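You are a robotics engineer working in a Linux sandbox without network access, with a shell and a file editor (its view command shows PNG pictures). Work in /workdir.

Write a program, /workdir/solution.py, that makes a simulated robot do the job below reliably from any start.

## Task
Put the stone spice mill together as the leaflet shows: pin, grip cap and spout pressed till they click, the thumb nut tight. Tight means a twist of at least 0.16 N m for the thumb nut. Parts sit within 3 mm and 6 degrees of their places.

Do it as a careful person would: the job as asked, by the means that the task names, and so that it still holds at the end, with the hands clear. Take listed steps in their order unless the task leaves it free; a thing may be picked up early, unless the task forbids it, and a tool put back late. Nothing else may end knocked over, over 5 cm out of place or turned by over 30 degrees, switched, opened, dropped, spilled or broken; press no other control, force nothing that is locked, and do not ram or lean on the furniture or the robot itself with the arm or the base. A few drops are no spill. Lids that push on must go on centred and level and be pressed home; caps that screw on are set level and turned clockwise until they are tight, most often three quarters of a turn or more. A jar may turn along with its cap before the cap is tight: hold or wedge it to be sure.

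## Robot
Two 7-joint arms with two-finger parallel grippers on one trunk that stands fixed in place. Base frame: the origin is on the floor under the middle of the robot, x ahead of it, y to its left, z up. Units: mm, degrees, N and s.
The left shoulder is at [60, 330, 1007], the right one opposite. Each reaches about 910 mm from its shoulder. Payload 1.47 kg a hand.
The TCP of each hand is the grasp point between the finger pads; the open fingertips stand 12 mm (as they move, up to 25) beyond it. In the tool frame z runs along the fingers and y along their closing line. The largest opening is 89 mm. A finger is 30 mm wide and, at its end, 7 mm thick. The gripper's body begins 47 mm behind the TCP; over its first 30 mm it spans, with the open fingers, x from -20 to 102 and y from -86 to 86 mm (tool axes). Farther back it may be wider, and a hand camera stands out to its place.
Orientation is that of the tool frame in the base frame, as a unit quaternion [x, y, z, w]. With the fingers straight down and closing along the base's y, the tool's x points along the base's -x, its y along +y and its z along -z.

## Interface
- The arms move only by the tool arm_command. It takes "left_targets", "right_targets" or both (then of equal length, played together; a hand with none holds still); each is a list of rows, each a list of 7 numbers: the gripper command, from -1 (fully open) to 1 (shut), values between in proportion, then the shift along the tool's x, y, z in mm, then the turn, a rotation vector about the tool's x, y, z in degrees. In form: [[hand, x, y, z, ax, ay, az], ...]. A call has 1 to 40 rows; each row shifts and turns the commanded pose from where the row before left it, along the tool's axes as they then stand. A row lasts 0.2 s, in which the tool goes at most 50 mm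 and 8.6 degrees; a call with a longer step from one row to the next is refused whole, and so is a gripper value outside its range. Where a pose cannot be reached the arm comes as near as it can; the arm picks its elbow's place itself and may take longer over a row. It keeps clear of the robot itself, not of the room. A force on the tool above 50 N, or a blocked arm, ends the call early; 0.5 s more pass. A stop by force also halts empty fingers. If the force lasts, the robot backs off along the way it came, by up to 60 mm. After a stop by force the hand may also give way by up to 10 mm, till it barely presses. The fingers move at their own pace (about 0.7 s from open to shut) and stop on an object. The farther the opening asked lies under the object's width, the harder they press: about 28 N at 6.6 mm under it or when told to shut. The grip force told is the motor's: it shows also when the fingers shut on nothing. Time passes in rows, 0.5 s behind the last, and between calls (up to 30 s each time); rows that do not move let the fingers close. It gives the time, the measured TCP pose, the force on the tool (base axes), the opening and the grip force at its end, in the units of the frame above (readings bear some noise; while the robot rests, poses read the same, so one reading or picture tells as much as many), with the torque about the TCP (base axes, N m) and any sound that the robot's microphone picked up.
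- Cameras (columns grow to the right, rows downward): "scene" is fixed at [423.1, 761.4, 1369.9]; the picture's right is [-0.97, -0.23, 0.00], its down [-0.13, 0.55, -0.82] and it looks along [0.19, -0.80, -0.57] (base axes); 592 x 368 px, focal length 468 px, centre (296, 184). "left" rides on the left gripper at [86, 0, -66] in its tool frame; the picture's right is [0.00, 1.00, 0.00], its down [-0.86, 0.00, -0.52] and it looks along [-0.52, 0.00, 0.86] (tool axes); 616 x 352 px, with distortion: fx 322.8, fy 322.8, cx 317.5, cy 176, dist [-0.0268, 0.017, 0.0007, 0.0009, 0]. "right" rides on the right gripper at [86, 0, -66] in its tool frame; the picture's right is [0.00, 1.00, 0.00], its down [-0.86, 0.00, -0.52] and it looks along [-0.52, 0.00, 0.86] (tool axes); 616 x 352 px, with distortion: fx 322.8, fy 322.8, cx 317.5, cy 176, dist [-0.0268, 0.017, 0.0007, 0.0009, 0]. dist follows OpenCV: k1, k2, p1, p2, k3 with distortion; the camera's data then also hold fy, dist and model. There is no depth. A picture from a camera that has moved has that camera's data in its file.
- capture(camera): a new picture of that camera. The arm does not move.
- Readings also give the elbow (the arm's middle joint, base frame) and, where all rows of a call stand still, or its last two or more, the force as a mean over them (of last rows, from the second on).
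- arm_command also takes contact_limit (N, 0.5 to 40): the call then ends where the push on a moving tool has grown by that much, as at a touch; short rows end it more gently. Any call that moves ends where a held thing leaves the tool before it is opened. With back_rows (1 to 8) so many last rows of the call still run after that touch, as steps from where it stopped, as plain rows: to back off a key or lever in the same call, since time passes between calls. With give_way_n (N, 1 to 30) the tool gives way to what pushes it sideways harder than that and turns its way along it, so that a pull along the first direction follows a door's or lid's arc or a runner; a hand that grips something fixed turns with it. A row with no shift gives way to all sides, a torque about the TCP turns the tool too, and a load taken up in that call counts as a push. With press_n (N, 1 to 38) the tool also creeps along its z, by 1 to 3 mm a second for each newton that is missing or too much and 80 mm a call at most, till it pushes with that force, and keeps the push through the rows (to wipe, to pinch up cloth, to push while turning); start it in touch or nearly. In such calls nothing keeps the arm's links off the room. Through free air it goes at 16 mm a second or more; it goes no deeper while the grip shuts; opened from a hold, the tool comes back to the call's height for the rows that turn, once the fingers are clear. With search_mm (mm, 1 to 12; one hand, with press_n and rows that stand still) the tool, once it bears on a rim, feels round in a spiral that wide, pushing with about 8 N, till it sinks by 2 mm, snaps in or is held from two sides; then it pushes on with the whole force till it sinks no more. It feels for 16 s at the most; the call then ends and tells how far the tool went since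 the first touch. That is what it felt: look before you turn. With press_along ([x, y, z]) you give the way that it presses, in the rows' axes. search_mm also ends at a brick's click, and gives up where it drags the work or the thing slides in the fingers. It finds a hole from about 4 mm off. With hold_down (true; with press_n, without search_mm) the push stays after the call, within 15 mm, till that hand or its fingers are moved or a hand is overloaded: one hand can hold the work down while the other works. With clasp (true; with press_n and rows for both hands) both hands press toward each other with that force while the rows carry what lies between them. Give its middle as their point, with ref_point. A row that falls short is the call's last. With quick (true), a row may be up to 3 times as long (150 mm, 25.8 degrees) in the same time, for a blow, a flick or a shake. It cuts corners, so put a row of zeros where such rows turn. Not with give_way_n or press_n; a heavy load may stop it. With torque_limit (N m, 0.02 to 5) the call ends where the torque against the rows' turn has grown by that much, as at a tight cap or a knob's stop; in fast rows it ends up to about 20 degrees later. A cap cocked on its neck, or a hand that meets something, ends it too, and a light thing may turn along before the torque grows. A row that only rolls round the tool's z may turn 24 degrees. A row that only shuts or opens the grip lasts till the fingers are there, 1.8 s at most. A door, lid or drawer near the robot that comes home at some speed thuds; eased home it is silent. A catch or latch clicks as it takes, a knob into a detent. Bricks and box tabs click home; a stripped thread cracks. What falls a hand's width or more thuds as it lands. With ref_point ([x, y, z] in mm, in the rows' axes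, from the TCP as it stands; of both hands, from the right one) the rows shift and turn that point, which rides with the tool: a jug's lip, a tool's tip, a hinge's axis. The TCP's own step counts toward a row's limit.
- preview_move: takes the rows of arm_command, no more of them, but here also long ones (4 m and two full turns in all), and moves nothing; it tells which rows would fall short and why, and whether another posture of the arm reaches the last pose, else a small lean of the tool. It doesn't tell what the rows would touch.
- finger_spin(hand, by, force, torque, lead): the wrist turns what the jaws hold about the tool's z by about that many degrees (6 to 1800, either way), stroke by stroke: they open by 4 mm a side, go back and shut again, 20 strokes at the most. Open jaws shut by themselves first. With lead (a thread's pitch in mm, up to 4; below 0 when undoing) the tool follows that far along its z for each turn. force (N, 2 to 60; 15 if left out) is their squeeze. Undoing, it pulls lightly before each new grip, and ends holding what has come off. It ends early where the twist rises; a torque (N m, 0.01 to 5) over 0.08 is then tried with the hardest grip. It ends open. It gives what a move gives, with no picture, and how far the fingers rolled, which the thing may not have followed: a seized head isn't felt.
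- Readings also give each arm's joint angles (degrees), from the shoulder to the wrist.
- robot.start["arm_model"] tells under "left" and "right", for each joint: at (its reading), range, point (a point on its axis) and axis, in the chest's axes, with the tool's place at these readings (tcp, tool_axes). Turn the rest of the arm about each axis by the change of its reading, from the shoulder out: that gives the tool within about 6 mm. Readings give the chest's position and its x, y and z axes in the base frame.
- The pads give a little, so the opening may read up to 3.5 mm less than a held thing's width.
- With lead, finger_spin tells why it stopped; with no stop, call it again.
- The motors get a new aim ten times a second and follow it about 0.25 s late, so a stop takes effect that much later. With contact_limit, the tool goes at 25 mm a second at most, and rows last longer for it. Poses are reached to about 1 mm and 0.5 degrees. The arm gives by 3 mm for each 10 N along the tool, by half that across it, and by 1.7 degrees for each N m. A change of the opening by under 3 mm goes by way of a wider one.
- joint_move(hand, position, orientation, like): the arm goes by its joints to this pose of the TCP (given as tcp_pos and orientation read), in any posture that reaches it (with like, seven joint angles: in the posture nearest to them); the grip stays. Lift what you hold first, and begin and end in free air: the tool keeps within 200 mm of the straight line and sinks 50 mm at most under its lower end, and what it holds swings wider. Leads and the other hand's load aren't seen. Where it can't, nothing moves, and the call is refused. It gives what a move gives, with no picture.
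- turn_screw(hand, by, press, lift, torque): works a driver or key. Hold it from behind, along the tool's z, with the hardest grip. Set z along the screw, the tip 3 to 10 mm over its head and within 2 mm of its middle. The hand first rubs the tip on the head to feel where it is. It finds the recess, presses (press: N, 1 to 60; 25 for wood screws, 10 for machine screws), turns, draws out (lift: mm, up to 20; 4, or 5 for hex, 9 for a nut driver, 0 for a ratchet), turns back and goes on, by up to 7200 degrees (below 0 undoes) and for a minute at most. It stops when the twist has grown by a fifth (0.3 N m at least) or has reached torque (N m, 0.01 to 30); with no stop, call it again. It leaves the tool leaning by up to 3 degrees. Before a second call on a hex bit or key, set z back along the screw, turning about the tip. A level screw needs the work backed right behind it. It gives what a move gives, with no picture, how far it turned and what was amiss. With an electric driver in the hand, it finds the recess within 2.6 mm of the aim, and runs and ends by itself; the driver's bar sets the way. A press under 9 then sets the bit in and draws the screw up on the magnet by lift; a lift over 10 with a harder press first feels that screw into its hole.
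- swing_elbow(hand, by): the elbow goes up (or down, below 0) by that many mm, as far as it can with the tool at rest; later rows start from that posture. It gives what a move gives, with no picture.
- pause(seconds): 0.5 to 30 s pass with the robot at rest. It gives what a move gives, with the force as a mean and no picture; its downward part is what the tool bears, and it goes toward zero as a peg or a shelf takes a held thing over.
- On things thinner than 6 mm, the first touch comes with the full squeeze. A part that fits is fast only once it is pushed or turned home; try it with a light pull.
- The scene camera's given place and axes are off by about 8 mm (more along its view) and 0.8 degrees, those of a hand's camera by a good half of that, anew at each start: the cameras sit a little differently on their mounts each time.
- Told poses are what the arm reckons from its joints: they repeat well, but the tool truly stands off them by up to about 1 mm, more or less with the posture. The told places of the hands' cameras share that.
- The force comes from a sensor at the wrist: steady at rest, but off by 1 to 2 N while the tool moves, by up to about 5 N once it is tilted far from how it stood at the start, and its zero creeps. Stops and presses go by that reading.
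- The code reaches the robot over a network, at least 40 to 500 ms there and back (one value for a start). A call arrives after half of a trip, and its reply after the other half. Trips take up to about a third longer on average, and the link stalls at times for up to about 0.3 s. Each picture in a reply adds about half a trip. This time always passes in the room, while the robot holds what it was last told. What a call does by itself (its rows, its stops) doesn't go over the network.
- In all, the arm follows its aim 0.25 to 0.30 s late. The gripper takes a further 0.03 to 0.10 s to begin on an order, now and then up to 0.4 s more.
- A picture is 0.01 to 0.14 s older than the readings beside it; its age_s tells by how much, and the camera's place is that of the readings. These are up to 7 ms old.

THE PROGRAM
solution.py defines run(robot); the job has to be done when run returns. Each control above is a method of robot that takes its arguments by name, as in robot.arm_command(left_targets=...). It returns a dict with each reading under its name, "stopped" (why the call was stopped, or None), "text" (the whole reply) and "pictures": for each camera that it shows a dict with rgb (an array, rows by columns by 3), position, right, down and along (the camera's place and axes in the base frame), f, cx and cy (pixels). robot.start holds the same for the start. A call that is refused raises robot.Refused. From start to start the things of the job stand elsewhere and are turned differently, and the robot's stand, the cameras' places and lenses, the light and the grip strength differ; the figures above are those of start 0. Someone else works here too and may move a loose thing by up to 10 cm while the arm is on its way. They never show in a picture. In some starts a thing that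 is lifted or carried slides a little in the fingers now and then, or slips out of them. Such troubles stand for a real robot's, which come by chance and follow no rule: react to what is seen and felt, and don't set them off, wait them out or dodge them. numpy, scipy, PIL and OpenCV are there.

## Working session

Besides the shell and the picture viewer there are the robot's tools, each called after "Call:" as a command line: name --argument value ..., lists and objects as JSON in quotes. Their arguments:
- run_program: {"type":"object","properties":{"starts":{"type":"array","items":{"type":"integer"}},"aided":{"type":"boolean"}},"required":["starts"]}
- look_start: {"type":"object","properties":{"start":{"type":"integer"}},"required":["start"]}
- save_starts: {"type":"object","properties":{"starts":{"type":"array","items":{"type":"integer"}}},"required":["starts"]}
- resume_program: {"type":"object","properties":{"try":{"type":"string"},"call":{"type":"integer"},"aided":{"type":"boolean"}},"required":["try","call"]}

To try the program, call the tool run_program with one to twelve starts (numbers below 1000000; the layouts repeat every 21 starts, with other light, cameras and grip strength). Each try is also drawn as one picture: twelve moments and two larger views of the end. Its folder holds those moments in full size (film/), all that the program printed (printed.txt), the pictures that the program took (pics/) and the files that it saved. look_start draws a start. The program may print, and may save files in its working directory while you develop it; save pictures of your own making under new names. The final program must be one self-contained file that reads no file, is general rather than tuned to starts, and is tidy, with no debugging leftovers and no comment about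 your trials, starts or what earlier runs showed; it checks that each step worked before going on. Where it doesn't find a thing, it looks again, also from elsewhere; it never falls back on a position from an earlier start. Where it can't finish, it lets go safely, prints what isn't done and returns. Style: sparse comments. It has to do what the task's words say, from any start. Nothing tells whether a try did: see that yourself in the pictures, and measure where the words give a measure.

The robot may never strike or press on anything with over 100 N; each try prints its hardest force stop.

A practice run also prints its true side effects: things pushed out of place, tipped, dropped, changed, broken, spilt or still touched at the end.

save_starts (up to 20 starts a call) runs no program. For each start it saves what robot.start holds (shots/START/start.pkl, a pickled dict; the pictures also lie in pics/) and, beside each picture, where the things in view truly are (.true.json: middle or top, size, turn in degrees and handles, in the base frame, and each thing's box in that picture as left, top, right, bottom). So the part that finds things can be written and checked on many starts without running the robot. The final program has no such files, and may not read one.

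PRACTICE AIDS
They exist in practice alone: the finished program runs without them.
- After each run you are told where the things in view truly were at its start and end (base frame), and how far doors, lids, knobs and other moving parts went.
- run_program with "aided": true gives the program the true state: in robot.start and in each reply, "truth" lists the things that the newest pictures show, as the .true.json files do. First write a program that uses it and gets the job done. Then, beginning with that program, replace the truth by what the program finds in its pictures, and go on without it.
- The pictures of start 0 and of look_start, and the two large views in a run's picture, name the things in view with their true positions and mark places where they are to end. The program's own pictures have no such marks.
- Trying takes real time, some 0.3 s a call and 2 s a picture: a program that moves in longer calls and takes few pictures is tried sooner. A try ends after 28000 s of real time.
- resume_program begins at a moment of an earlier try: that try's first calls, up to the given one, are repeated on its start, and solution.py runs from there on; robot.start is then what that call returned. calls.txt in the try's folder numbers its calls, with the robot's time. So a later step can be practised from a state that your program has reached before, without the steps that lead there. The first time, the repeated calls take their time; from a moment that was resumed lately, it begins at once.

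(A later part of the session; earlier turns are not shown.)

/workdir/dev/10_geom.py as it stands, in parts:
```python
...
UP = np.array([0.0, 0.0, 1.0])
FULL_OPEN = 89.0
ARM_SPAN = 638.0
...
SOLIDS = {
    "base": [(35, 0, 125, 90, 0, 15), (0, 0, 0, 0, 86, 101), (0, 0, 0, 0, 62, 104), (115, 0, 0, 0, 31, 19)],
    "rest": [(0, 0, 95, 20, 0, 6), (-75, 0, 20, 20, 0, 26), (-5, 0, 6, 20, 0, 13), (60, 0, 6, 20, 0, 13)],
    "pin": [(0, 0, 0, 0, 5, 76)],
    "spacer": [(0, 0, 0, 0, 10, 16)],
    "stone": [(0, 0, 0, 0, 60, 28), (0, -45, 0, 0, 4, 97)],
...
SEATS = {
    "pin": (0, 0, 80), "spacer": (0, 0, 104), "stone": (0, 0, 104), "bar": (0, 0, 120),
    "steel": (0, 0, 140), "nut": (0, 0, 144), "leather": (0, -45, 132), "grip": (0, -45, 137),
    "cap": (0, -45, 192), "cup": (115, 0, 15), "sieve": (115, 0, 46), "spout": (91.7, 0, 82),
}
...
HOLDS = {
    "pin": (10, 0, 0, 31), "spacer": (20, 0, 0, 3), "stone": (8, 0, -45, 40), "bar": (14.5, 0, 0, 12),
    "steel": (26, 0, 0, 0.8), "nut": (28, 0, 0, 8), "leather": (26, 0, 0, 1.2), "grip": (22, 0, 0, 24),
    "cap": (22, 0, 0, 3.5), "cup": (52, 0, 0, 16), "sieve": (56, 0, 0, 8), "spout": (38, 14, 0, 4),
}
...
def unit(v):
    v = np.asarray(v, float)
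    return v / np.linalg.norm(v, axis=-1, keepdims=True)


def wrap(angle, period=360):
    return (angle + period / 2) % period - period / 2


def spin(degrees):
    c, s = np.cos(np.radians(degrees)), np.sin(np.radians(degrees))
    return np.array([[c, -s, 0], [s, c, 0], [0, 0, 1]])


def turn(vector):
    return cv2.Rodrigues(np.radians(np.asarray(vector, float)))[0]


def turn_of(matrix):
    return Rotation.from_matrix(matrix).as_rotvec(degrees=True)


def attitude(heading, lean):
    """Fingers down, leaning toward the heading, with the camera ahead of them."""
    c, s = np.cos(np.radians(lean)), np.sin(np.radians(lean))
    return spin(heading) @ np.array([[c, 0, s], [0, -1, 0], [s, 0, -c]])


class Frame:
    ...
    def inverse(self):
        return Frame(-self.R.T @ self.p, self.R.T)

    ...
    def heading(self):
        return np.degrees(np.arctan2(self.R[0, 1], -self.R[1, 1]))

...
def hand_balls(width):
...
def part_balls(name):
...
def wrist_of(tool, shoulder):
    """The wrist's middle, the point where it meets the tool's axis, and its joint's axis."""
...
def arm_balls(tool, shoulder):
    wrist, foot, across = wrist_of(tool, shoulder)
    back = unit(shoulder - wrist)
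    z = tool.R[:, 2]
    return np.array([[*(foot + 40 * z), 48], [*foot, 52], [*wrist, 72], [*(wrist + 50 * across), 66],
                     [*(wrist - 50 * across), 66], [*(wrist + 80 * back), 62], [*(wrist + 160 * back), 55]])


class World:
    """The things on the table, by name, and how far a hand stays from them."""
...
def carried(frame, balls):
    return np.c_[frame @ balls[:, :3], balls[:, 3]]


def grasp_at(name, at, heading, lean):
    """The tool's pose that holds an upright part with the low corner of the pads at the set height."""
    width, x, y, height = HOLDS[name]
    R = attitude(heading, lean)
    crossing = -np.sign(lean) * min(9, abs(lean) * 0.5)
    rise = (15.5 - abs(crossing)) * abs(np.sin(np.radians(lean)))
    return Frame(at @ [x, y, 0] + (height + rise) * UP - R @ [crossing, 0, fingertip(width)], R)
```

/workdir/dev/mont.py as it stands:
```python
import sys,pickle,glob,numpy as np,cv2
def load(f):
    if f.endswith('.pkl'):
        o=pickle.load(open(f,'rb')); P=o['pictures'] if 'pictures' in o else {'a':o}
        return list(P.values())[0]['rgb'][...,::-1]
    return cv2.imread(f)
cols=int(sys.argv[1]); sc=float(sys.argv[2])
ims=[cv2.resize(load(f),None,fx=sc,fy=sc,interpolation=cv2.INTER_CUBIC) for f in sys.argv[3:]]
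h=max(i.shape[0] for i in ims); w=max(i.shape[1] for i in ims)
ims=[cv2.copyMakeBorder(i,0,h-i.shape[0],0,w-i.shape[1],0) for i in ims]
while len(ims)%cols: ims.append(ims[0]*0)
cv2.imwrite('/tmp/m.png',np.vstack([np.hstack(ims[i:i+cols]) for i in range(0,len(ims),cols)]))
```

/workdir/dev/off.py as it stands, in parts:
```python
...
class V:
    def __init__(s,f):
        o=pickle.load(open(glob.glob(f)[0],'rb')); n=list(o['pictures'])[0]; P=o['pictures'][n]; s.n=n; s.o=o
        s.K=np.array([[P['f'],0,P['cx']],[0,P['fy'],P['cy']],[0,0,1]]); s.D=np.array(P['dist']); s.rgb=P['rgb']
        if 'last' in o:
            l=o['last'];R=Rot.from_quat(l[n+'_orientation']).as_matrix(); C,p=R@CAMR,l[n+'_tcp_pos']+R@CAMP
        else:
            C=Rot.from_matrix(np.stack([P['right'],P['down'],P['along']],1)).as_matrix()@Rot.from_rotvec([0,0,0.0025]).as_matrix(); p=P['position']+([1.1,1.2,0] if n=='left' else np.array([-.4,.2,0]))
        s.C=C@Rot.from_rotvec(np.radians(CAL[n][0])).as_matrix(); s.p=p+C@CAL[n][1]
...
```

```bash
cd /workdir/dev; cat > 30_hand.py <<'E'


class Trouble(Exception):
    """A step did not work out as planned."""


class Hand:
    def __init__(self, robot, name, world):
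        self.robot, self.name, self.world = robot, name, world
        self.side = 1 if name == "left" else -1
        start = robot.start
        self.shoulder = np.add(start["chest position"], start["arm_model"][name]["point"][0])
        self.order = -1.0
        self.part = self.hold = None
        self.mount = MOUNT
        self.note(start)

    def note(self, reply):
        self.reply = reply
        read = lambda key: np.array(reply[f"{self.name}_{key}"], float)
        self.tool = Frame(read("tcp_pos"), Rotation.from_quat(read("orientation")).as_matrix())
        self.force, self.torque = read("wrist_force"), read("torque")
        self.width, self.joints = float(read("gripper_width")), read("joint angles")
        return reply

    def radial(self, p):
        return np.degrees(np.arctan2(p[1] - self.shoulder[1], p[0] - self.shoulder[0]))

    def bearing(self, tool):
        return wrap(tool.heading - self.radial(tool.p))

    def stretch(self, tool):
        return np.linalg.norm(wrist_of(tool, self.shoulder)[0] - self.shoulder)

    def gap(self, tool, solids, width, load=False):
        balls = [carried(tool, hand_balls(round(width))), arm_balls(tool, self.shoulder)]
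        if load and self.part:
            balls.append(carried(tool @ self.hold, part_balls(self.part)))
        return self.world.gap(np.vstack(balls), solids)

    def line(self, a, b, step=30, swing=7):
        """Poses from a to b; the wrist rolls the way round that its last joint allows."""
        bearing = self.bearing(a)
        if a is self.tool:
            bearing = self.side * self.joints[6] + wrap(bearing - self.side * self.joints[6])
        first, last = self.radial(a.p) + bearing, self.radial(b.p) + self.bearing(b)
        if abs(wrap(last - first)) < 10:
            last = first + wrap(last - first)
        start = spin(-first) @ a.R
        lean = turn_of(start.T @ spin(-last) @ b.R)
        angle = abs(last - first) + np.linalg.norm(lean)
        count = int(max(1, np.ceil(np.linalg.norm(b.p - a.p) / step), np.ceil(angle / swing)))
        return [Frame(a.p + (b.p - a.p) * t, spin(first + (last - first) * t) @ start @ turn(lean * t))
                for t in np.arange(1, count + 1) / count]

    def send(self, rows, **options):
        for i in range(0, len(rows), 40):
            self.note(self.robot.arm_command(**{f"{self.name}_targets": rows[i:i + 40]}, **options))
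            TRACE(self, rows[i:i + 40], options)
            if self.reply["stopped"]:
                break
        return self.reply["stopped"]

    def follow(self, poses, rest=0, **options):
        rows, before = [], self.tool
        for pose in poses:
            shift, swing = before.R.T @ (pose.p - before.p), turn_of(before.R.T @ pose.R)
            count = int(max(1, np.ceil(np.linalg.norm(shift) / 45), np.ceil(np.linalg.norm(swing) / 8.4)))
            for k in range(count):
                rows.append([self.order, *map(float, turn(swing * k / count).T @ shift / count), *map(float, swing / count)])
            before = pose
        return self.send(rows + self.still(rest), **options)

    def still(self, count):
        return [[self.order, 0, 0, 0, 0, 0, 0]] * count

    def move(self, goal, step=15, rest=0, **options):
        return self.follow(self.line(self.tool, goal, step), rest, **options)

    def miss(self, goal):
        return np.linalg.norm(goal.p - self.tool.p) + np.linalg.norm(turn_of(goal.R.T @ self.tool.R))

    def settle(self, goal, within=0.5):
        for _ in range(3):
            if self.miss(goal) < within:
                break
            self.move(goal, rest=2)

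    def open_to(self, width, rows=3):
        self.order = float(np.clip(1 - 2 * width / FULL_OPEN, -1, 1))
        self.send(self.still(rows))

    def within_reach(self, tool):
        for _ in range(4):
            excess = self.stretch(tool) - ARM_SPAN
            if excess <= 0:
                break
            tool = tool + (excess + 1) * unit((self.shoulder - tool.p) * [1, 1, 0])
        return tool

    def route(self, goal):
        """The lowest free way up, across and down to the goal."""
        solids, here = self.world.solids(), self.tool
        ends = [self.gap(t, solids, self.width, True) for t in (here, goal)]
        low = max(here.p[2], goal.p[2])
        ways = [[]] + [[Frame([*t.p[:2], low + h], t.R) for t in (here, goal)] for h in (0, 30, 60, 100, 150, 200, 260)]
        for h in (60, 150, 260):
            up = [Frame([*t.p[:2], low + h], t.R) for t in (here, goal)]
            back = [t + 120 * unit((self.shoulder - t.p) * [1, 1, 0]) for t in up]
            ways.append([up[0], *back, up[1]])
        best = None
        for way in ways:
            stops = [here, *way, goal]
            poses = [self.within_reach(t) for a, b in zip(stops, stops[1:]) for t in self.line(a, b, 15, 5)]
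            poses[-1], slack = goal, 1
            for t in poses:
                need = min(10, *[e - 1 + 0.1 * np.linalg.norm(t.p[:2] - s.p[:2]) for e, s in zip(np.minimum(ends, 3), (here, goal))])
                slack = min(slack, self.gap(t, solids, self.width, True) - need)
                if best and slack <= best[0]:
                    break
            else:
                best = slack, stops
                if slack >= 0:
                    break
        if best[0] < -3:
            raise Trouble(f"no free way for the {self.name} hand")
        return best[1]

    def travel(self, goal, exact=True):
        stops = self.route(goal)
        step = 25 if self.part else 40
        poses = [self.within_reach(t) for a, b in zip(stops, stops[1:]) for t in self.line(a, b, step)]
        before = poses[-2] if len(poses) > 1 else self.tool
        poses[-1:] = self.line(before, goal, step / 3, 3)
        if self.follow(poses, rest=2):
            raise Trouble(f"the {self.name} hand was stopped on its way")
        if exact or self.miss(goal) > 4:
            self.settle(goal)
        if self.miss(goal) > 6:
            raise Trouble(f"the {self.name} hand fell short")

    def park(self):
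        self.travel(Frame([350, self.side * 400, self.world.table_z + 300], attitude(0, 10)), exact=False)
E
cat > dbg.py <<'E'

import pickle as _pk, time as _tm
_N=[0]; _T0=_tm.time(); VERB=[True]
def TRACE(h, rows, opt):
    r=h.reply
    extra=[l for l in r['text'].split('\n') if not l.startswith(('time_s','left_','right_','chest','left joints','right joints'))]
    with open('trace.txt','a') as f:
        f.write(f"{r['time_s']:.1f} {h.name[0]} n{len(rows)} {opt} p{np.round(h.tool.p,1)} hd{h.tool.heading:.0f} ln{180-h.tool.tilt:.0f} F{h.force} T{h.torque} w{h.width} g{r[h.name+'_grip_force']} q{h.joints.round().astype(int).tolist()} {extra}\n")
def LOG(*a):
    with open('trace.txt','a') as f: print('##',*a,file=f)
    with open('log.txt','a') as f: print(*a,file=f)
NAMES={'spice mill base':'base','top millstone':'stone','brass spacer':'spacer','drive bar':'bar','steel washer':'steel','leather washer':'leather','mill grip':'grip','flour cup':'cup','flour sieve':'sieve','pivot pin':'pin','thumb nut':'nut','grip cap':'cap','flour spout':'spout','parts rest':'rest','spice mill leaflet':'leaflet'}
def from_truth(T):
    out={}
    for t in T:
        n=NAMES.get(t['name'])
        if n:
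            f=Frame([*t['centre'][:2],t['foot_top_z'][0]],spin(t['yaw']))
            if n=='base': f=f@Frame([-35,0,0])
            out[n]=f
    return out
def TRUE(reply,name):
    return [(t['centre'],t['foot_top_z'],t['yaw'],t['tilt']) for t in reply.get('truth',[]) if NAMES.get(t['name'])==name]
def SAVE(h,o,tag):
    o=dict(o); o['last']=h.reply; o['mount']=(h.mount.p,h.mount.R)
    P=dict(o['pictures'][h.name]); P['png']=cv2.imencode('.png',P.pop('rgb'))[1]; o['pictures']={h.name:P}
    o['last']={k:v for k,v in h.reply.items() if k not in('pictures','truth')}
    _pk.dump(o,open(f'{_N[0]:03d}_{tag}.pkl','wb')); _N[0]+=1
E
cat > ex1.py <<'E'

MOUNT=Frame([86,0,-66],Rotation.from_matrix(np.array([[0,1,0],[-0.8563,0,-0.5165],[-0.5165,0,0.8563]]).T).as_matrix())
def pic(h,tag):
    o=h.robot.capture(camera=h.name); SAVE(h,o,tag); return o
def best(h,name,at,lean,S,w,lift,heads,dz=0):
    out=[]
    for hd in heads:
        t=grasp_at(name,at,hd,lean)+dz*UP
        if abs(h.bearing(t))>120 or max(h.stretch(t),h.stretch(t+lift*UP))>ARM_SPAN: continue
        g=min(h.gap(t+k*UP,S,w) for k in (0,lift/2,lift))
        out.append((min(g,5)-abs(h.bearing(t))*.01,g,hd,t))
    return max(out,key=lambda o:o[0])
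def run(robot):
    W=World(730); W.things=from_truth(robot.start['truth']); W.things['leaflet']=Frame([928,97,730],spin(-88))
    W.clutter=[(556,580,np.pi/2,130,10,5,862)]
    H={n:Hand(robot,n,W) for n in ('left','right')}; L,R=H['left'],H['right']
    for h in H.values(): h.park()
    def do(name,h,lean,drop=0,press=0,ph=None,qh=None):
        other=L if h is R else R
        other.note(robot.pause(seconds=.5)); h.note(other.reply)
        if other.tool.p[0]>400: other.park()
        w=HOLDS[name][0]; S=W.solids(skip=[name]); A=np.arange(0,360,10.)
        _,g,hd,t=best(h,name,W.things[name],lean,S,w+12,35,A if ph is None else ph(W.things[name]))
        h.open_to(w+14); h.travel(t+(SOLIDS[name][-1][5]-HOLDS[name][3]+25)*UP)
        o=pic(h,name+'_pre'); W.things[name]=at=from_truth(o['truth']).get(name,W.things[name])
        if name=='stone': pass
        t=grasp_at(name,at,hd,lean); LOG(name,'pick',g,hd,TRUE(o,name))
        h.settle(t+(h.tool.p[2]-t.p[2])*UP); h.move(t+8*UP); h.move(t,contact_limit=8); h.settle(t)
        h.open_to(0,4); h.part,h.hold=name,h.tool.inverse@at; del W.things[name]; f0=h.force
        h.move(h.tool+40*UP,step=8,rest=3); o=pic(h,name+'_lift'); LOG('lifted',h.width,h.force,h.torque,TRUE(o,name),(h.tool@h.hold).p.round(1))
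        goal=W.things['base']@Frame(SEATS[name]); S=W.solids()
        if name=='stone': qh=lambda g:[hd+g.yaw-at.yaw]
        up={'pin':35,'spacer':62,'stone':62,'bar':45,'steel':28,'nut':25,'leather':78,'grip':72,'cap':20,'cup':25,'sieve':25,'spout':25}[name]
        _,g,hd2,t=best(h,name,goal,lean,S,w+6,up-drop,A if qh is None else qh(goal),drop)
        h.travel(t+(up-drop+5)*UP); o=pic(h,name+'_over')
        W.things['base']=from_truth(o['truth']).get('base',W.things['base']); goal=W.things['base']@Frame(SEATS[name])
        t=grasp_at(name,goal,hd2,lean)+drop*UP
        LOG('place',g,hd2,TRUE(o,name),(h.tool@h.hold).p.round(1),TRUE(o,'base'))
        h.settle(t+(up-drop)*UP); f0=h.force
        st=h.move(t+(0 if drop else -4)*UP,step=4,contact_limit=5)
        LOG('down',st,(h.tool.p-t.p).round(1),h.force-f0)
        dn=(h.tool.R.T@-UP).tolist()
        if st and h.tool.p[2]-t.p[2]>7:
            h.send(h.still(5),press_n=8,search_mm=4,press_along=dn); LOG('search',h.reply['text'].split('\n')[0],(h.tool.p-t.p).round(1),h.force-f0)
        for n in press or ():
            h.send(h.still(6),press_n=n,press_along=dn); LOG('press',n,(h.tool.p-t.p).round(1),h.force-f0,[l for l in h.reply['text'].split('\n') if 'sound' in l or 'click' in l])
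        o=pic(h,name+'_in'); LOG(TRUE(o,name))
        if name=='nut':
            piv=goal.p
            for k in range(6):
                for sgn in (1,-1):
                    a=30 if k==0 and sgn==1 else 60
                    if sgn==-1: h.open_to(w+8)
                    ps=[Frame(piv)@Frame([0,0,0],spin(-sgn*x))@Frame(-piv)@h.tool+(-1.25*x/360 if sgn==1 else 0)*UP for x in np.linspace(0,a,11)[1:]]
                    st=h.follow(ps,**(dict(torque_limit=.25) if sgn==1 else {})); 
                    if sgn==1: LOG('turn',st,(h.tool.p-t.p).round(1),h.tool.heading.round(),h.force,h.torque); tight=st
                    else: h.open_to(0)
                o=pic(h,'nut_turn'); LOG(TRUE(o,name))
                if tight: break
        h.open_to(w+8); h.part=None; W.things[name]=goal
        h.move(h.tool+(up+15)*UP); o=pic(h,name+'_done'); LOG('done',TRUE(o,name))
    HOLDS['bar']=(14.5,0,0,14)
    ax=lambda f:[f.yaw,f.yaw+180]
    do('pin',R,25,press=(8,14,20,28))
    do('spacer',L,20)
    do('stone',L,20)
    do('bar',L,25,ph=ax,qh=ax,press=(6,))
    do('steel',R,30,drop=8)
    do('nut',R,25,press=(5,))
    do('leather',R,25,drop=12)
    do('grip',L,20)
    do('cap',L,20,press=(8,14,20,28))
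    do('cup',R,30)
    do('sieve',R,20,press=(4,))
E
cat 10_geom.py 30_hand.py dbg.py ex1.py > ../solution.py
```

```text
(no output)
```

Call:
run_program --starts '[0]' --aided true

```text
start 0: the program ran to its end; ended at 795 s after 385 calls; force stops 0; side effects: kulfi lid3 was pushed out of place; picture: runs/008_start0/film.png
truly, at the start (base frame, mm): spice mill base middle [702.0, 44.0, 782.0], turned -90.0 degrees; top millstone middle [710.0, 286.0, 778.0], turned -61.0 degrees; brass spacer middle [597.0, 203.0, 738.0], turned -29.0 degrees; drive bar middle [597.0, 285.0, 740.0], turned -95.0 degrees; steel washer middle [720.0, -215.0, 745.0], turned -90.0 degrees; leather washer middle [655.0, -215.0, 745.0], turned -90.0 degrees; mill grip middle [557.0, 272.0, 757.0], turned -90.0 degrees; flour cup middle [866.0, -224.0, 748.0], turned 73.0 degrees; flour sieve middle [691.0, -140.0, 740.0], turned -67.0 degrees; pivot pin middle [790.0, -215.0, 773.0], turned 180.0 degrees; thumb nut middle [559.0, -160.0, 739.0], turned -78.0 degrees; grip cap middle [579.0, -41.0, 739.0], turned -124.0 degrees; flour spout middle [574.0, -238.0, 739.0], turned 33.0 degrees; kulfi stick middle [556.0, 464.0, 798.0], turned -90.0 degrees; parts rest middle [715.0, -215.0, 743.0], turned 180.0 degrees; kulfi stick middle [556.0, 500.0, 798.0], turned -90.0 degrees
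truly, at the end (base frame, mm): spice mill base middle [702.0, 44.0, 782.0], turned -90.0 degrees; top millstone middle [687.0, 468.0, 790.0], turned -58.0 degrees; brass spacer middle [703.0, 78.0, 842.0], turned -39.0 degrees; drive bar middle [702.0, 79.0, 860.0], turned -89.0 degrees; steel washer middle [721.0, -213.0, 745.0], turned -88.0 degrees; leather washer middle [658.0, -212.0, 745.0], turned -86.0 degrees; mill grip middle [657.0, 78.0, 861.0], turned -103.0 degrees; flour cup middle [701.0, -40.0, 766.0], turned 147.0 degrees; flour sieve middle [700.0, -39.0, 787.0], turned -3.0 degrees; thumb nut middle [702.0, 79.0, 891.0], turned -45.0 degrees; grip cap middle [662.0, 74.0, 898.0], turned -135.0 degrees; flour spout middle [574.0, -238.0, 739.0], turned 33.0 degrees; parts rest middle [715.0, -215.0, 743.0], turned 180.0 degrees; spice mill leaflet middle [928.0, 97.0, 863.0], turned -88.0 degrees
```

```bash
cd /workdir/runs/008_start0; cut -c1-230 log.txt
```

```text
pin pick 9.850600417750911 10.0 [([790.0, -215.0, 773.0], [735.0, 810.0], 180.0, 0)]
lifted 9.4 [-1.6  0.8 -1.5] [-0.09 -0.3  -0.07] [([790.0, -215.0, 812.0], [774.0, 850.0], 180.0, 0)] [ 790.4 -215.1  774.6]
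place 6.850600417750911 30.0 [([701.0, 79.0, 886.0], [848.0, 924.0], -161.0, 0)] [701.1  80.  848.3] [([702.0, 44.0, 782.0], [730.0, 834.0], -90.0, 0)]
down stopped in row 10 (right hand): the force on the tool changed by as much as was asked; the commanded pose now lies on the row's line, as far along as the tool got [ 0.1 -0.6  3.1] [0.1 0.1 0.7]
press 8 [ 0.2 -0.6  3.1] [-4.7 -3.9  9.3] []
press 14 [ 0.1 -0.6  3.1] [-7.8 -5.7 14.9] []
press 20 [ 0.1 -0.6  3. ] [-11.4  -8.   21. ] []
press 28 [ 2.8  1.  -6.6] [-7.6 -5.5 24.2] []
[([702.0, 79.0, 850.0], [812.0, 888.0], -162.0, 0)]
done [([702.0, 79.0, 850.0], [812.0, 888.0], -162.0, 0)]
spacer pick 3.3620497003722676 350.0 [([597.0, 203.0, 738.0], [730.0, 746.0], -29.0, 0)]
lifted 18.5 [ 0.  -0.3 -0.1] [0.05 0.02 0.01] [([597.0, 202.0, 777.0], [769.0, 785.0], -31.0, 0)] [596.9 202.8 769.3]
place 3.103182018649022 340.0 [([703.0, 79.0, 909.0], [901.0, 917.0], -42.0, 0)] [701.8  79.5 901. ] [([702.0, 44.0, 782.0], [730.0, 834.0], -91.0, 0)]
down stopped in row 8 (left hand): the force on the tool changed by as much as was asked; the commanded pose now lies on the row's line, as far along as the tool got [-0.2  0.4 38.6] [-0.3  0.2  0. ]
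search time_s: 148.7 [-2.4  0.6  0.2] [-0.5 -0.2  0.7]
[([702.0, 79.0, 842.0], [834.0, 850.0], -41.0, 0)]
done [([702.0, 79.0, 842.0], [834.0, 850.0], -41.0, 0)]
stone pick 39.741654615189645 350.0 [([710.0, 286.0, 778.0], [730.0, 827.0], -61.0, 0)]
lifted 7.7 [-0.1 -0.4 -6.2] [-0.11  0.2   0.03] [([709.0, 287.0, 809.0], [740.0, 878.0], -59.0, 15)] [711.2 284.9 770.4]
place 13.392022793534725 320.0 [([690.0, 89.0, 914.0], [816.0, 1011.0], -104.0, 59)] [700.3  77.3 897.8] [([702.0, 44.0, 782.0], [730.0, 834.0], -90.0, 0)]
down stopped in row 3 (left hand): the force on the tool changed by as much as was asked; the commanded pose now lies on the row's line, as far along as the tool got [ 0.2  0.2 64.9] [ 2.1  0.6 -6.1]
search time_s: 221.2 [ 1.  -1.2 63.8] [ 1.   1.2 -3.9]
[([691.0, 88.0, 912.0], [814.0, 1010.0], -107.0, 63)]
done [([687.0, 468.0, 790.0], [727.0, 853.0], -58.0, 12)]
bar pick 1.7126897237035195 -95.0 [([597.0, 285.0, 740.0], [730.0, 750.0], -95.0, 0)]
lifted 15.0 [-0.3 -0.2 -0.2] [ 0.01 -0.04  0.  ] [([598.0, 285.0, 780.0], [770.0, 790.0], -95.0, 1)] [596.9 285.3 770. ]
place -1.0383376637793011 -90.0 [([702.0, 80.0, 910.0], [899.0, 920.0], -90.0, 1)] [701.6  79.6 899.4] [([702.0, 44.0, 782.0], [730.0, 834.0], -90.0, 0)]
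down stopped in row 13 (left hand): the force on the tool changed by as much as was asked; the commanded pose now lies on the row's line, as far along as the tool got [ 0.3 -0.1 -0.3] [-0.1 -0.2  0.6]
press 6 [ 0.8 -0.3 -0.5] [-1.7  1.   6.3] []
[([703.0, 79.0, 860.0], [850.0, 870.0], -89.0, 0)]
done [([702.0, 79.0, 860.0], [850.0, 870.0], -89.0, 0)]
steel pick 4.91576320830103 50.0 [([720.0, -215.0, 745.0], [743.0, 747.0], -90.0, 0)]
lifted 0.0 [-0.6 -1.  -0.5] [ 0.18 -0.14  0.01] [([721.0, -213.0, 745.0], [743.0, 747.0], -88.0, 0)] [ 718.1 -213.9  749.1]
place 3.6058035807570867 90.0 [([721.0, -213.0, 745.0], [743.0, 747.0], -88.0, 0)] [700.4  79.6 900.4] [([702.0, 44.0, 782.0], [730.0, 834.0], -90.0, 0)]
down stopped in row 5 (right hand): the force on the tool changed by as much as was asked; the commanded pose now lies on the row's line, as far along as the tool got [ 0.5 -0.6  6.9] [-0.3 -0.7  0.5]
[([721.0, -213.0, 745.0], [743.0, 747.0], -88.0, 0)]
done [([721.0, -213.0, 745.0], [743.0, 747.0], -88.0, 0)]
nut pick 8.753878865513343 20.0 [([559.0, -160.0, 739.0], [730.0, 749.0], -78.0, 0)]
lifted 27.6 [-1.1  0.7 -1.1] [-0.08 -0.19 -0.08] [([559.0, -160.0, 780.0], [770.0, 789.0], -79.0, 0)] [ 558.7 -159.3  770.3]
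place 5.4453396795846665 30.0 [([701.0, 79.0, 913.0], [904.0, 923.0], -69.0, 0)] [701.2  79.  903.9] [([702.0, 44.0, 782.0], [730.0, 834.0], -90.0, 0)]
down stopped in row 6 (right hand): the force on the tool changed by as much as was asked; the commanded pose now lies on the row's line, as far along as the tool got [ 0.6 -0.2  8.5] [-0.3 -0.2  0.6]
search time_s: 404.9 [1.6 0.6 8. ] [ 0.1 -0.7  1.5]
press 5 [1.7 0.5 8. ] [-1.5 -1.6  5.9] []
[([702.0, 79.0, 892.0], [882.0, 901.0], -74.0, 0)]
turn None [1.6 1.  7.9] 0.0 [-3.4  0.   4.2] [-0.26 -0.16 -0.07]
[([702.0, 79.0, 892.0], [882.0, 901.0], -104.0, 0)]
turn None [2.2 0.6 2.9] -0.0 [ 1.8  4.1 -1.1] [-0.2  -0.33 -0.06]
[([702.0, 79.0, 891.0], [882.0, 901.0], -164.0, 0)]
turn None [1.2 0.6 2.6] 0.0 [-0.6  0.5 -1.1] [-0.06 -0.41 -0.05]
[([702.0, 79.0, 891.0], [882.0, 901.0], 136.0, 0)]
turn None [1.  0.9 2.4] 0.0 [ 4.   1.7 -0.9] [-0.09 -0.47 -0.05]
[([702.0, 79.0, 891.0], [882.0, 901.0], 75.0, 0)]
turn None [0.5 0.6 2.2] 0.0 [ 2.   0.7 -0.8] [-0.17 -0.28 -0.06]
[([702.0, 79.0, 891.0], [881.0, 900.0], 15.0, 0)]
turn None [-1.4  0.7  1.3] 0.0 [ 3.9  0.7 -0.9] [-0.09 -0.51 -0.05]
[([702.0, 79.0, 891.0], [881.0, 900.0], -45.0, 0)]
done [([702.0, 79.0, 891.0], [881.0, 900.0], -45.0, 0)]
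leather pick 4.933537150967571 50.0 [([655.0, -215.0, 745.0], [743.0, 748.0], -90.0, 0)]
lifted 0.0 [-0.9 -0.4  0.2] [ 0.05 -0.16 -0.04] [([658.0, -212.0, 745.0], [743.0, 748.0], -86.0, 0)] [ 653.4 -215.1  750.7]
place 6.207232395478837 20.0 [([658.0, -212.0, 745.0], [743.0, 748.0], -86.0, 0)] [655.6  80.6 941. ] [([702.0, 44.0, 782.0], [730.0, 834.0], -90.0, 0)]
down None [-0.2  0.1 -0.7] [0.1 0.3 0. ]
[([658.0, -212.0, 745.0], [743.0, 748.0], -86.0, 0)]
done [([658.0, -212.0, 745.0], [743.0, 748.0], -86.0, 0)]
grip pick 24.466122416568282 350.0 [([557.0, 272.0, 757.0], [730.0, 785.0], -90.0, 0)]
lifted 20.6 [-0.4 -0.8  1.3] [0.12 0.03 0.05] [([555.0, 271.0, 798.0], [770.0, 825.0], -73.0, 1)] [556.4 271.8 769.9]
place 10.001305077099598 340.0 [([656.0, 79.0, 972.0], [945.0, 1000.0], -83.0, 0)] [657.5  79.4 944.7] [([702.0, 44.0, 782.0], [730.0, 834.0], -90.0, 0)]
down None [ 0.4 -0.3 -5.4] [-0.4 -0.1 -0.4]
[([656.0, 79.0, 890.0], [862.0, 917.0], -83.0, 0)]
done [([656.0, 79.0, 861.0], [834.0, 889.0], -104.0, 0)]
cap pick 3.9661224165682825 350.0 [([579.0, -41.0, 739.0], [730.0, 749.0], -124.0, 0)]
lifted 21.7 [-0.1 -0.7  0.7] [0.1  0.03 0.04] [([578.0, -41.0, 779.0], [770.0, 789.0], -124.0, 0)] [578.4 -41.1 769.8]
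place 5.641180423394763 340.0 [([657.0, 78.0, 955.0], [945.0, 966.0], -135.0, 3)] [656.9  78.  946.6] [([702.0, 44.0, 782.0], [730.0, 834.0], -90.0, 0)]
down None [-0.   0.1 -4.4] [0.  0.  0.3]
press 8 [ -0.6  -0.2 -16.9] [-0.2  0.4  0. ] []
press 14 [  1.6  -0.9 -32.3] [0.2 1.  9.3] []
press 20 [  2.7  -2.  -32.5] [-1.1  1.  19.6] []
press 28 [  4.1  -3.8 -33.1] [-0.9  0.7 26.7] []
[([662.0, 75.0, 899.0], [888.0, 909.0], -135.0, 5)]
done [([662.0, 74.0, 898.0], [889.0, 908.0], -135.0, 0)]
cup pick 17.986563865081962 10.0 [([866.0, -224.0, 748.0], [730.0, 766.0], 73.0, 0)]
lifted 52.1 [-1.7  1.  -1.4] [-0.11 -0.32 -0.1 ] [([866.0, -224.0, 787.0], [769.0, 805.0], 73.0, 0)] [ 866.2 -224.4  769.4]
place 6.997715625497079 80.0 [([702.0, -36.0, 793.0], [775.0, 812.0], 143.0, 0)] [701.9 -36.2 775.4] [([702.0, 44.0, 782.0], [730.0, 834.0], -90.0, 0)]
down stopped in row 7 (right hand): the force on the tool changed by as much as was asked; the commanded pose now lies on the row's line, as far along as the tool got [0.2 0.5 7.8] [ 0.1 -0.1  0.9]
search time_s: 720.1 [-2.9 -6.8  4.9] [-0.2  0.   1.3]
[([699.0, -42.0, 769.0], [747.0, 791.0], 146.0, 7)]
done [([700.0, -41.0, 766.0], [748.0, 784.0], 144.0, 0)]
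sieve pick 10.415155998383398 20.0 [([691.0, -140.0, 740.0], [730.0, 751.0], -67.0, 0)]
lifted 56.0 [-0.9  0.4 -1.3] [-0.04 -0.2  -0.04] [([692.0, -139.0, 781.0], [770.0, 791.0], -67.0, 0)] [ 691.1 -140.3  770.1]
place 5.302448942170315 80.0 [([702.0, -34.0, 816.0], [805.0, 827.0], -7.0, 0)] [701.7 -35.5 805.1] [([702.0, 44.0, 782.0], [730.0, 834.0], -90.0, 0)]
down stopped in row 8 (right hand): the force on the tool changed by as much as was asked; the commanded pose now lies on the row's line, as far along as the tool got [ 0.2 -0.1  7.8] [-0.1  0.5  0.7]
search time_s: 787.6 [-2.2 -4.  -0.6] [0.4 0.5 1.5]
press 4 [-1.8 -3.8 -0.6] [-0.4  0.3  3.6] []
[([700.0, -40.0, 788.0], [777.0, 799.0], -3.0, 1)]
done [([700.0, -39.0, 787.0], [777.0, 798.0], -3.0, 0)]
```

View /workdir/runs/008_start0/film.png

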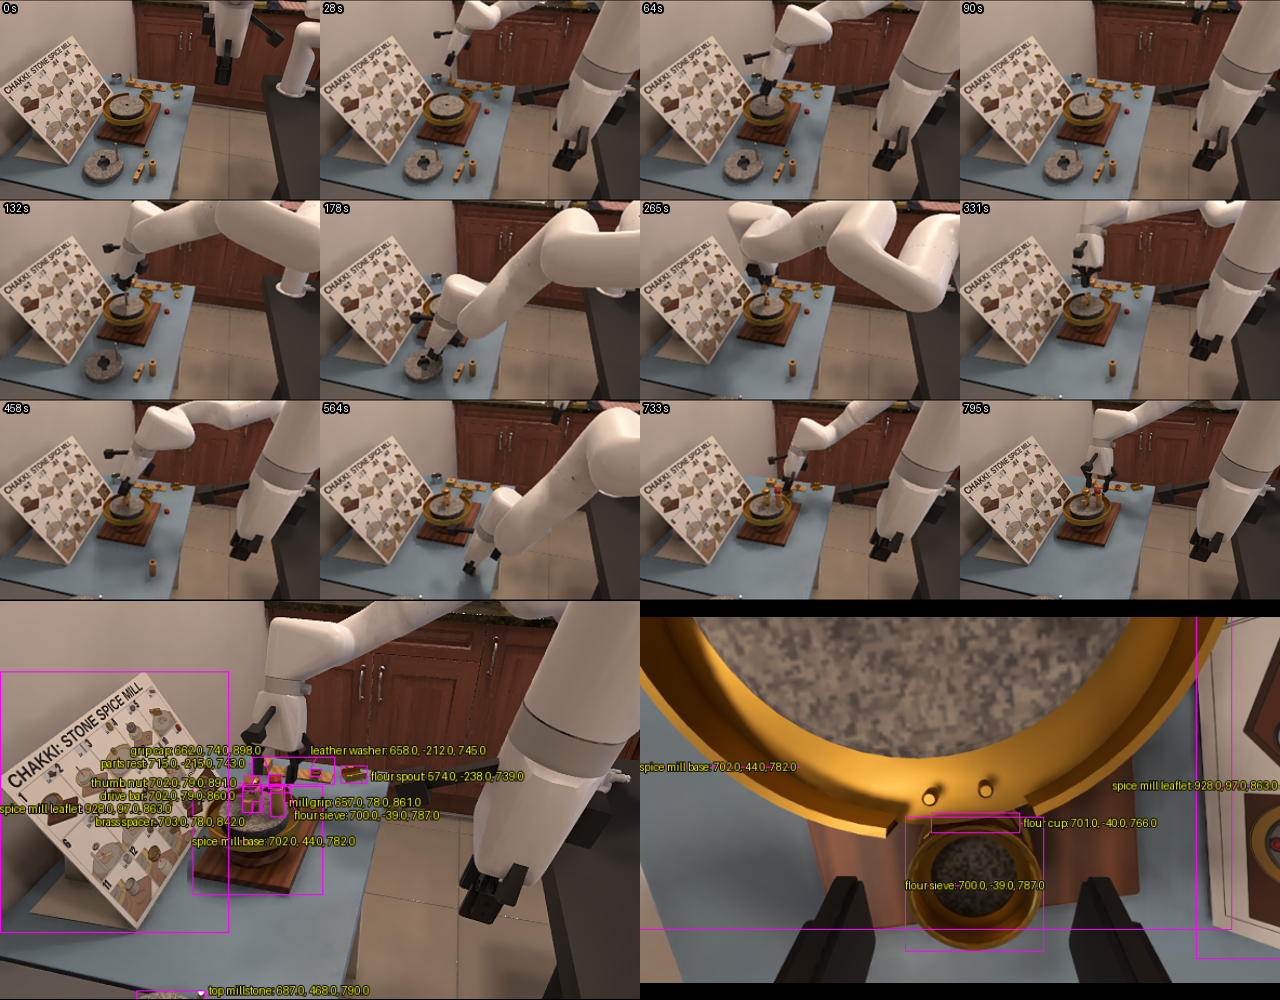

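```bash
cd /workdir/runs/008_start0; sed -e 's/the commanded pose now.*got//' -e "s/'press_along': \[[^]]*\]//" -e 's/ q\[[^]]*\]//' trace.txt | grep -v '^##' | awk '$1>45 && $1<85 || ($1>140 && $1<190) || ($1>295 && $1<325) || ($1>395 && $1<425)' | cut -c1-260 | head -70; grep -o "\['.*'\]$" trace.txt | sed 's/[0-9.]\+/N/g' | cut -c1-200| sort | uniq -c | sort -rn | head
```

```text
47.3 r n8 {} p[ 787.8 -215.9  835.3] hd10 ln25 F[-1.6  0.8 -1.5] T[-0.09 -0.3  -0.07] w9.4 g27.9 []
53.1 r n19 {} p[700.3  77.2 910.5] hd30 ln26 F[-1.2  0.  -1.4] T[ 0.03 -0.23 -0.05] w9.4 g27.4 []
54.7 r n3 {} p[700.5  78.2 909.7] hd30 ln25 F[-0.7  0.  -1.1] T[ 0.03 -0.14 -0.02] w9.4 g28.0 []
56.5 r n3 {} p[700.6  78.1 910.6] hd30 ln25 F[-0.8  0.  -1.2] T[ 0.02 -0.16 -0.04] w9.4 g27.9 []
58.3 r n3 {} p[699.2  77.8 909. ] hd30 ln25 F[-0.8  0.2 -1.4] T[ 0.02 -0.17 -0.04] w9.4 g28.2 []
60.7 r n3 {} p[700.3  78.3 905.1] hd30 ln25 F[-1.3  0.2 -1.3] T[-0.01 -0.23 -0.04] w9.4 g27.8 []
62.4 r n3 {} p[700.4  77.3 905. ] hd30 ln25 F[-1.2  0.2 -1.1] T[ 0.01 -0.21 -0.06] w9.4 g28.1 []
64.0 r n3 {} p[700.2  77.7 904.8] hd30 ln25 F[-0.9 -0.1 -1.1] T[ 0.03 -0.17 -0.03] w9.4 g28.1 []
67.2 r n10 {'contact_limit': 5} p[700.2  77.3 872.9] hd30 ln25 F[-0.8  0.  -0.4] T[ 0.02 -0.11 -0.04] w9.4 g27.6 ['heard: snap', "stopped in row 10 (right hand): the force on the tool changed by as much as was asked; "]
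69.5 r n6 {'press_n': 8, } p[700.3  77.3 872.9] hd30 ln25 F[-5.6 -4.   8.2] T[-0.08  0.07 -0.03] w9.4 g28.0 []
71.9 r n6 {'press_n': 14, } p[700.2  77.3 872.9] hd30 ln25 F[-8.7 -5.8 13.8] T[-0.14  0.13 -0.04] w9.4 g27.8 []
74.1 r n6 {'press_n': 20, } p[700.2  77.3 872.8] hd30 ln26 F[-12.3  -8.1  19.9] T[-0.15  0.15 -0.03] w9.4 g27.7 []
76.4 r n6 {'press_n': 28, } p[702.9  78.9 863.2] hd30 ln26 F[-8.5 -5.6 23.1] T[-0.1   0.07 -0.06] w9.4 g27.4 []
80.0 r n3 {} p[702.9  78.7 863.4] hd30 ln26 F[-0.7 -0.4  0.1] T[ 0.02 -0.18 -0.04] w17.5 g0.0 []
81.9 r n4 {} p[701.   77.9 888.2] hd30 ln25 F[-1.2  0.3 -0.7] T[-0.02 -0.22 -0.06] w17.5 g0.0 []
148.7 l n5 {'press_n': 8, 'search_mm': 4, } p[700.2  79.6 865.7] hd-20 ln21 F[-0.3 -0.5  1.1] T[0.06 0.04 0.01] w18.5 g27.2 ['the left tool went since the first touch: [-2.0, 0.3, 0.0]', 'stopped in row 5 (left hand): it sank and bears again, or is held from t
151.4 l n3 {} p[700.4  79.9 865.7] hd-20 ln21 F[ 0.1 -0.4  0.5] T[0.05 0.04 0.01] w27.6 g0.1 []
153.6 l n6 {} p[700.2  79.5 942.8] hd-20 ln21 F[ 0.3 -0.4  0.5] T[0.07 0.07 0.02] w27.6 g0.1 []
158.0 l n3 {} p[700.4  79.7 942.9] hd-20 ln21 F[ 0.2 -0.3  0.4] T[0.05 0.06 0.01] w21.7 g0.0 []
160.8 l n9 {} p[671.4 264.6 880.1] hd-10 ln20 F[-0.2 -0.2  0.3] T[ 0.03 -0.01  0.02] w21.7 g0.0 []
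162.5 l n3 {} p[670.2 264.1 880.4] hd-10 ln20 F[ 0.1 -0.4  0.5] T[0.07 0.04 0.02] w21.7 g0.0 []
164.2 l n3 {} p[670.2 264.  880.3] hd-10 ln20 F[-0.1 -0.3  0.5] T[0.05 0.01 0.01] w21.7 g0.1 []
165.8 l n3 {} p[671.7 263.8 880.7] hd-10 ln20 F[ 0.3 -0.1  0.2] T[0.01 0.06 0.  ] w21.7 g0.1 []
168.2 l n3 {} p[670.3 264.4 880.6] hd-10 ln20 F[ 0.1 -0.6  0.5] T[0.09 0.05 0.03] w21.7 g0.0 []
169.9 l n3 {} p[671.2 264.2 880.5] hd-10 ln20 F[-0.1 -0.4  0.7] T[0.05 0.03 0.02] w21.7 g0.0 []
171.6 l n3 {} p[671.2 264.3 880.5] hd-10 ln20 F[ 0.1 -0.4  0.5] T[0.07 0.05 0.03] w21.7 g0.1 []
173.6 l n5 {} p[670.2 264.5 806.6] hd-10 ln20 F[ 0.1 -0.3  0.5] T[0.04 0.04 0.02] w21.7 g0.2 []
175.0 l n1 {'contact_limit': 8} p[669.8 264.1 798.5] hd-10 ln20 F[-0.1 -0.5  0.6] T[0.08 0.03 0.02] w21.7 g0.1 []
176.7 l n3 {} p[671.3 263.3 798. ] hd-10 ln20 F[ 0.  -0.5  0.7] T[0.07 0.04 0.04] w21.7 g0.0 []
178.3 l n3 {} p[670.8 265.  798. ] hd-10 ln20 F[ 0.3 -0.4  0.7] T[0.06 0.09 0.02] w21.7 g0.0 []
179.9 l n3 {} p[670.8 263.7 799.4] hd-10 ln20 F[ 0.2 -0.4  0.2] T[0.05 0.05 0.01] w21.7 g0.0 []
182.0 l n4 {} p[670.8 265.1 799.2] hd-10 ln20 F[0.  2.6 0.8] T[0.04 0.01 0.02] w8.0 g28.1 []
185.4 l n8 {} p[671.8 264.1 839.5] hd-10 ln20 F[-0.1 -0.4 -6.2] T[-0.11  0.2   0.03] w7.7 g28.3 []
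295.1 l n19 {} p[ 349.9  399.7 1029.3] hd-0 ln10 F[-0.3 -0.8  0.2] T[ 0.11 -0.02  0.02] w22.0 g0.1 []
297.1 r n3 {} p[ 349.2 -399.1 1030.6] hd-0 ln10 F[-0.8  0.8 -0.6] T[-0.11 -0.15 -0.03] w39.5 g0.0 []
301.5 r n16 {} p[ 716.6 -218.3  801. ] hd50 ln30 F[-0.3 -0.3 -0.1] T[ 0.06 -0.06  0.  ] w39.5 g0.0 []
303.2 r n3 {} p[ 717.7 -218.9  800.4] hd50 ln30 F[-0.5 -0.8 -0.3] T[ 0.12 -0.09 -0.01] w39.5 g0.1 []
305.0 r n3 {} p[ 716.3 -218.   801.7] hd50 ln30 F[-0.5 -0.3 -0.4] T[ 0.07 -0.1  -0.01] w39.5 g0.1 []
306.7 r n3 {} p[ 717.5 -218.6  800.7] hd50 ln30 F[-0.7  0.  -0.5] T[ 0.04 -0.14 -0.05] w39.5 g0.0 []
309.1 r n3 {} p[ 717.5 -218.6  800.6] hd50 ln30 F[-0.9 -0.3 -0.3] T[ 0.06 -0.15 -0.04] w39.5 g0.0 []
310.7 r n3 {} p[ 716.2 -218.3  800.5] hd50 ln30 F[-0.6 -0.3 -0.3] T[ 0.07 -0.1  -0.04] w39.5 g0.1 []
312.4 r n3 {} p[ 717.6 -218.3  800.8] hd50 ln30 F[-0.7 -0.6 -0.5] T[ 0.11 -0.14 -0.02] w39.5 g0.1 []
314.0 r n2 {} p[ 717.4 -218.4  781. ] hd50 ln30 F[-0.4 -0.3  0. ] T[ 0.05 -0.08 -0.01] w39.5 g0.1 []
315.6 r n1 {'contact_limit': 8} p[ 716.5 -219.1  773. ] hd50 ln30 F[-0.1 -0.7 -0.4] T[ 0.12 -0.06  0.02] w39.5 g0.1 []
317.3 r n3 {} p[ 717.2 -218.7  773.1] hd50 ln30 F[-0.5 -0.8 -0.2] T[ 0.11 -0.09  0.  ] w39.5 g0.0 []
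318.9 r n3 {} p[ 717.6 -218.2  772.2] hd50 ln30 F[-0.7 -0.7 -0.3] T[ 0.12 -0.13 -0.02] w39.5 g0.1 []
320.6 r n3 {} p[ 717.3 -218.2  773.3] hd50 ln30 F[-0.6 -0.7 -0.3] T[ 0.11 -0.12 -0.01] w39.5 g0.1 []
322.8 r n4 {} p[ 717.9 -219.   775.8] hd50 ln30 F[-0.8 -1.4  3.3] T[ 0.1  -0.11  0.  ] w0.0 g21.8 []
324.4 r n8 {} p[ 716.1 -218.   781.9] hd50 ln30 F[-0.6 -1.  -0.5] T[ 0.18 -0.14  0.01] w0.0 g22.3 ['stopped in row 3 (right hand): the held thing left the tool; the commanded pose is now the measured one']
396.4 r n3 {} p[700.   77.8 935.5] hd30 ln25 F[-1.1  0.4 -1.2] T[-0.02 -0.19 -0.06] w27.6 g28.3 []
398.8 r n8 {'contact_limit': 5} p[700.7  77.7 919.3] hd30 ln25 F[-1.4  0.2 -0.6] T[ 0.   -0.26 -0.06] w27.6 g27.3 ["stopped in row 6 (right hand): the force on the tool changed by as much as was asked; "]
404.9 r n5 {'press_n': 8, 'search_mm': 4, } p[701.7  78.5 918.8] hd30 ln25 F[-1.  -0.3  0.3] T[-0.08 -0.15 -0.06] w27.3 g27.9 ['the right tool went since the first touch: [1.0, 0.7, -0.4]', 'stopped in row 5 (right hand): it sank and bears again, or is held fr
407.1 r n6 {'press_n': 5, } p[701.8  78.4 918.8] hd30 ln25 F[-2.6 -1.2  4.7] T[-0.09 -0.11 -0.05] w27.3 g27.8 []
410.9 r n10 {'torque_limit': 0.25} p[701.7  78.9 918.7] hd0 ln25 F[-3.4  0.   4.2] T[-0.26 -0.16 -0.07] w27.3 g27.9 []
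413.2 r n3 {} p[701.7  78.8 918.7] hd0 ln25 F[-1.8  1.1 -1. ] T[-0.14 -0.31 -0.07] w35.7 g0.0 []
416.4 r n10 {} p[702.2  78.6 914. ] hd60 ln25 F[-0.3 -0.4 -0.2] T[ 0.07 -0.07 -0.01] w35.7 g0.1 []
418.3 r n3 {} p[702.3  78.4 913.9] hd60 ln25 F[-0.1 -0.7 -0.5] T[ 0.12 -0.08 -0.01] w27.3 g27.3 []
422.1 r n10 {'torque_limit': 0.25} p[702.3  78.5 913.7] hd-0 ln25 F[ 1.8  4.1 -1.1] T[-0.2  -0.33 -0.06] w27.3 g28.1 []
424.3 r n3 {} p[702.3  78.5 913.8] hd-0 ln25 F[-1.5  1.3 -0.9] T[-0.17 -0.27 -0.08] w35.7 g0.0 []
      2 ['the right tool went since the first touch: [-N, -N, -N]', 'stopped in row N (right hand): it sank and bears again, or is held from two sides; the commanded pose is now the measured one']
      2 ['stopped in row N (right hand): the held thing left the tool; the commanded pose is now the measured one']
      1 ['the right tool went since the first touch: [N, N, -N]', 'stopped in row N (right hand): it sank and bears again, or is held from two sides; the commanded pose is now the measured one']
      1 ['the left tool went since the first touch: [N, -N, -N]']
      1 ['the left tool went since the first touch: [-N, N, N]', 'stopped in row N (left hand): it sank and bears again, or is held from two sides; the commanded pose is now the measured one']
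```

```bash
cd /workdir/runs/008_start0; ls -l --time-style=full-iso *.pkl | awk '{print $7,$9}' | sed -n '1p;5p;10p;20p;40p;$p'; ls -ld --time-style=full-iso ../00* | awk '{print $7,$9}'; du -sh . ; df -h /workdir | tail -1; cd /workdir/dev; python3 - <<'E'
import re
s=open('off.py').read()
s=s.replace("s.rgb=P['rgb']","s.rgb=P['rgb'] if 'rgb' in P else cv2.imdecode(P['png'],1)")
open('off.py','w').write(s)
s=open('mont.py').read()
s=s.replace("return list(P.values())[0]['rgb'][...,::-1]","P=list(P.values())[0]; return (P['rgb'] if 'rgb' in P else cv2.imdecode(P['png'],1))[...,::-1]")
open('mont.py','w').write(s)
E
D=../runs/008_start0; python3 mont.py 3 1 $D/*pin_over* $D/*spacer_pre* $D/*spacer_over* $D/*bar_over* $D/*steel_pre* $D/*steel_lift* $D/*nut_over* $D/*grip_lift* $D/*cap_lift* $D/*cup_over* $D/*cup_done* $D/*sieve_over*
```

```text
20:33:36.282195918 000_pin_pre.pkl
20:35:03.673455425 004_pin_done.pkl
20:37:00.725293998 009_spacer_done.pkl
20:40:39.809303239 019_bar_done.pkl
20:46:53.259014330 039_leather_in.pkl
20:53:40.099516695 060_sieve_done.pkl
19:58:22.033196200 ../002_start1
20:04:23.169211432 ../004_start0
20:07:51.665220226 ../005_start0
20:14:19.733236594 ../006_start0
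20:21:42.361255263 ../007_start0
20:54:23.937337999 ../008_start0
40M	.
/dev/vda        252G  1.6G   80G   2% /
```

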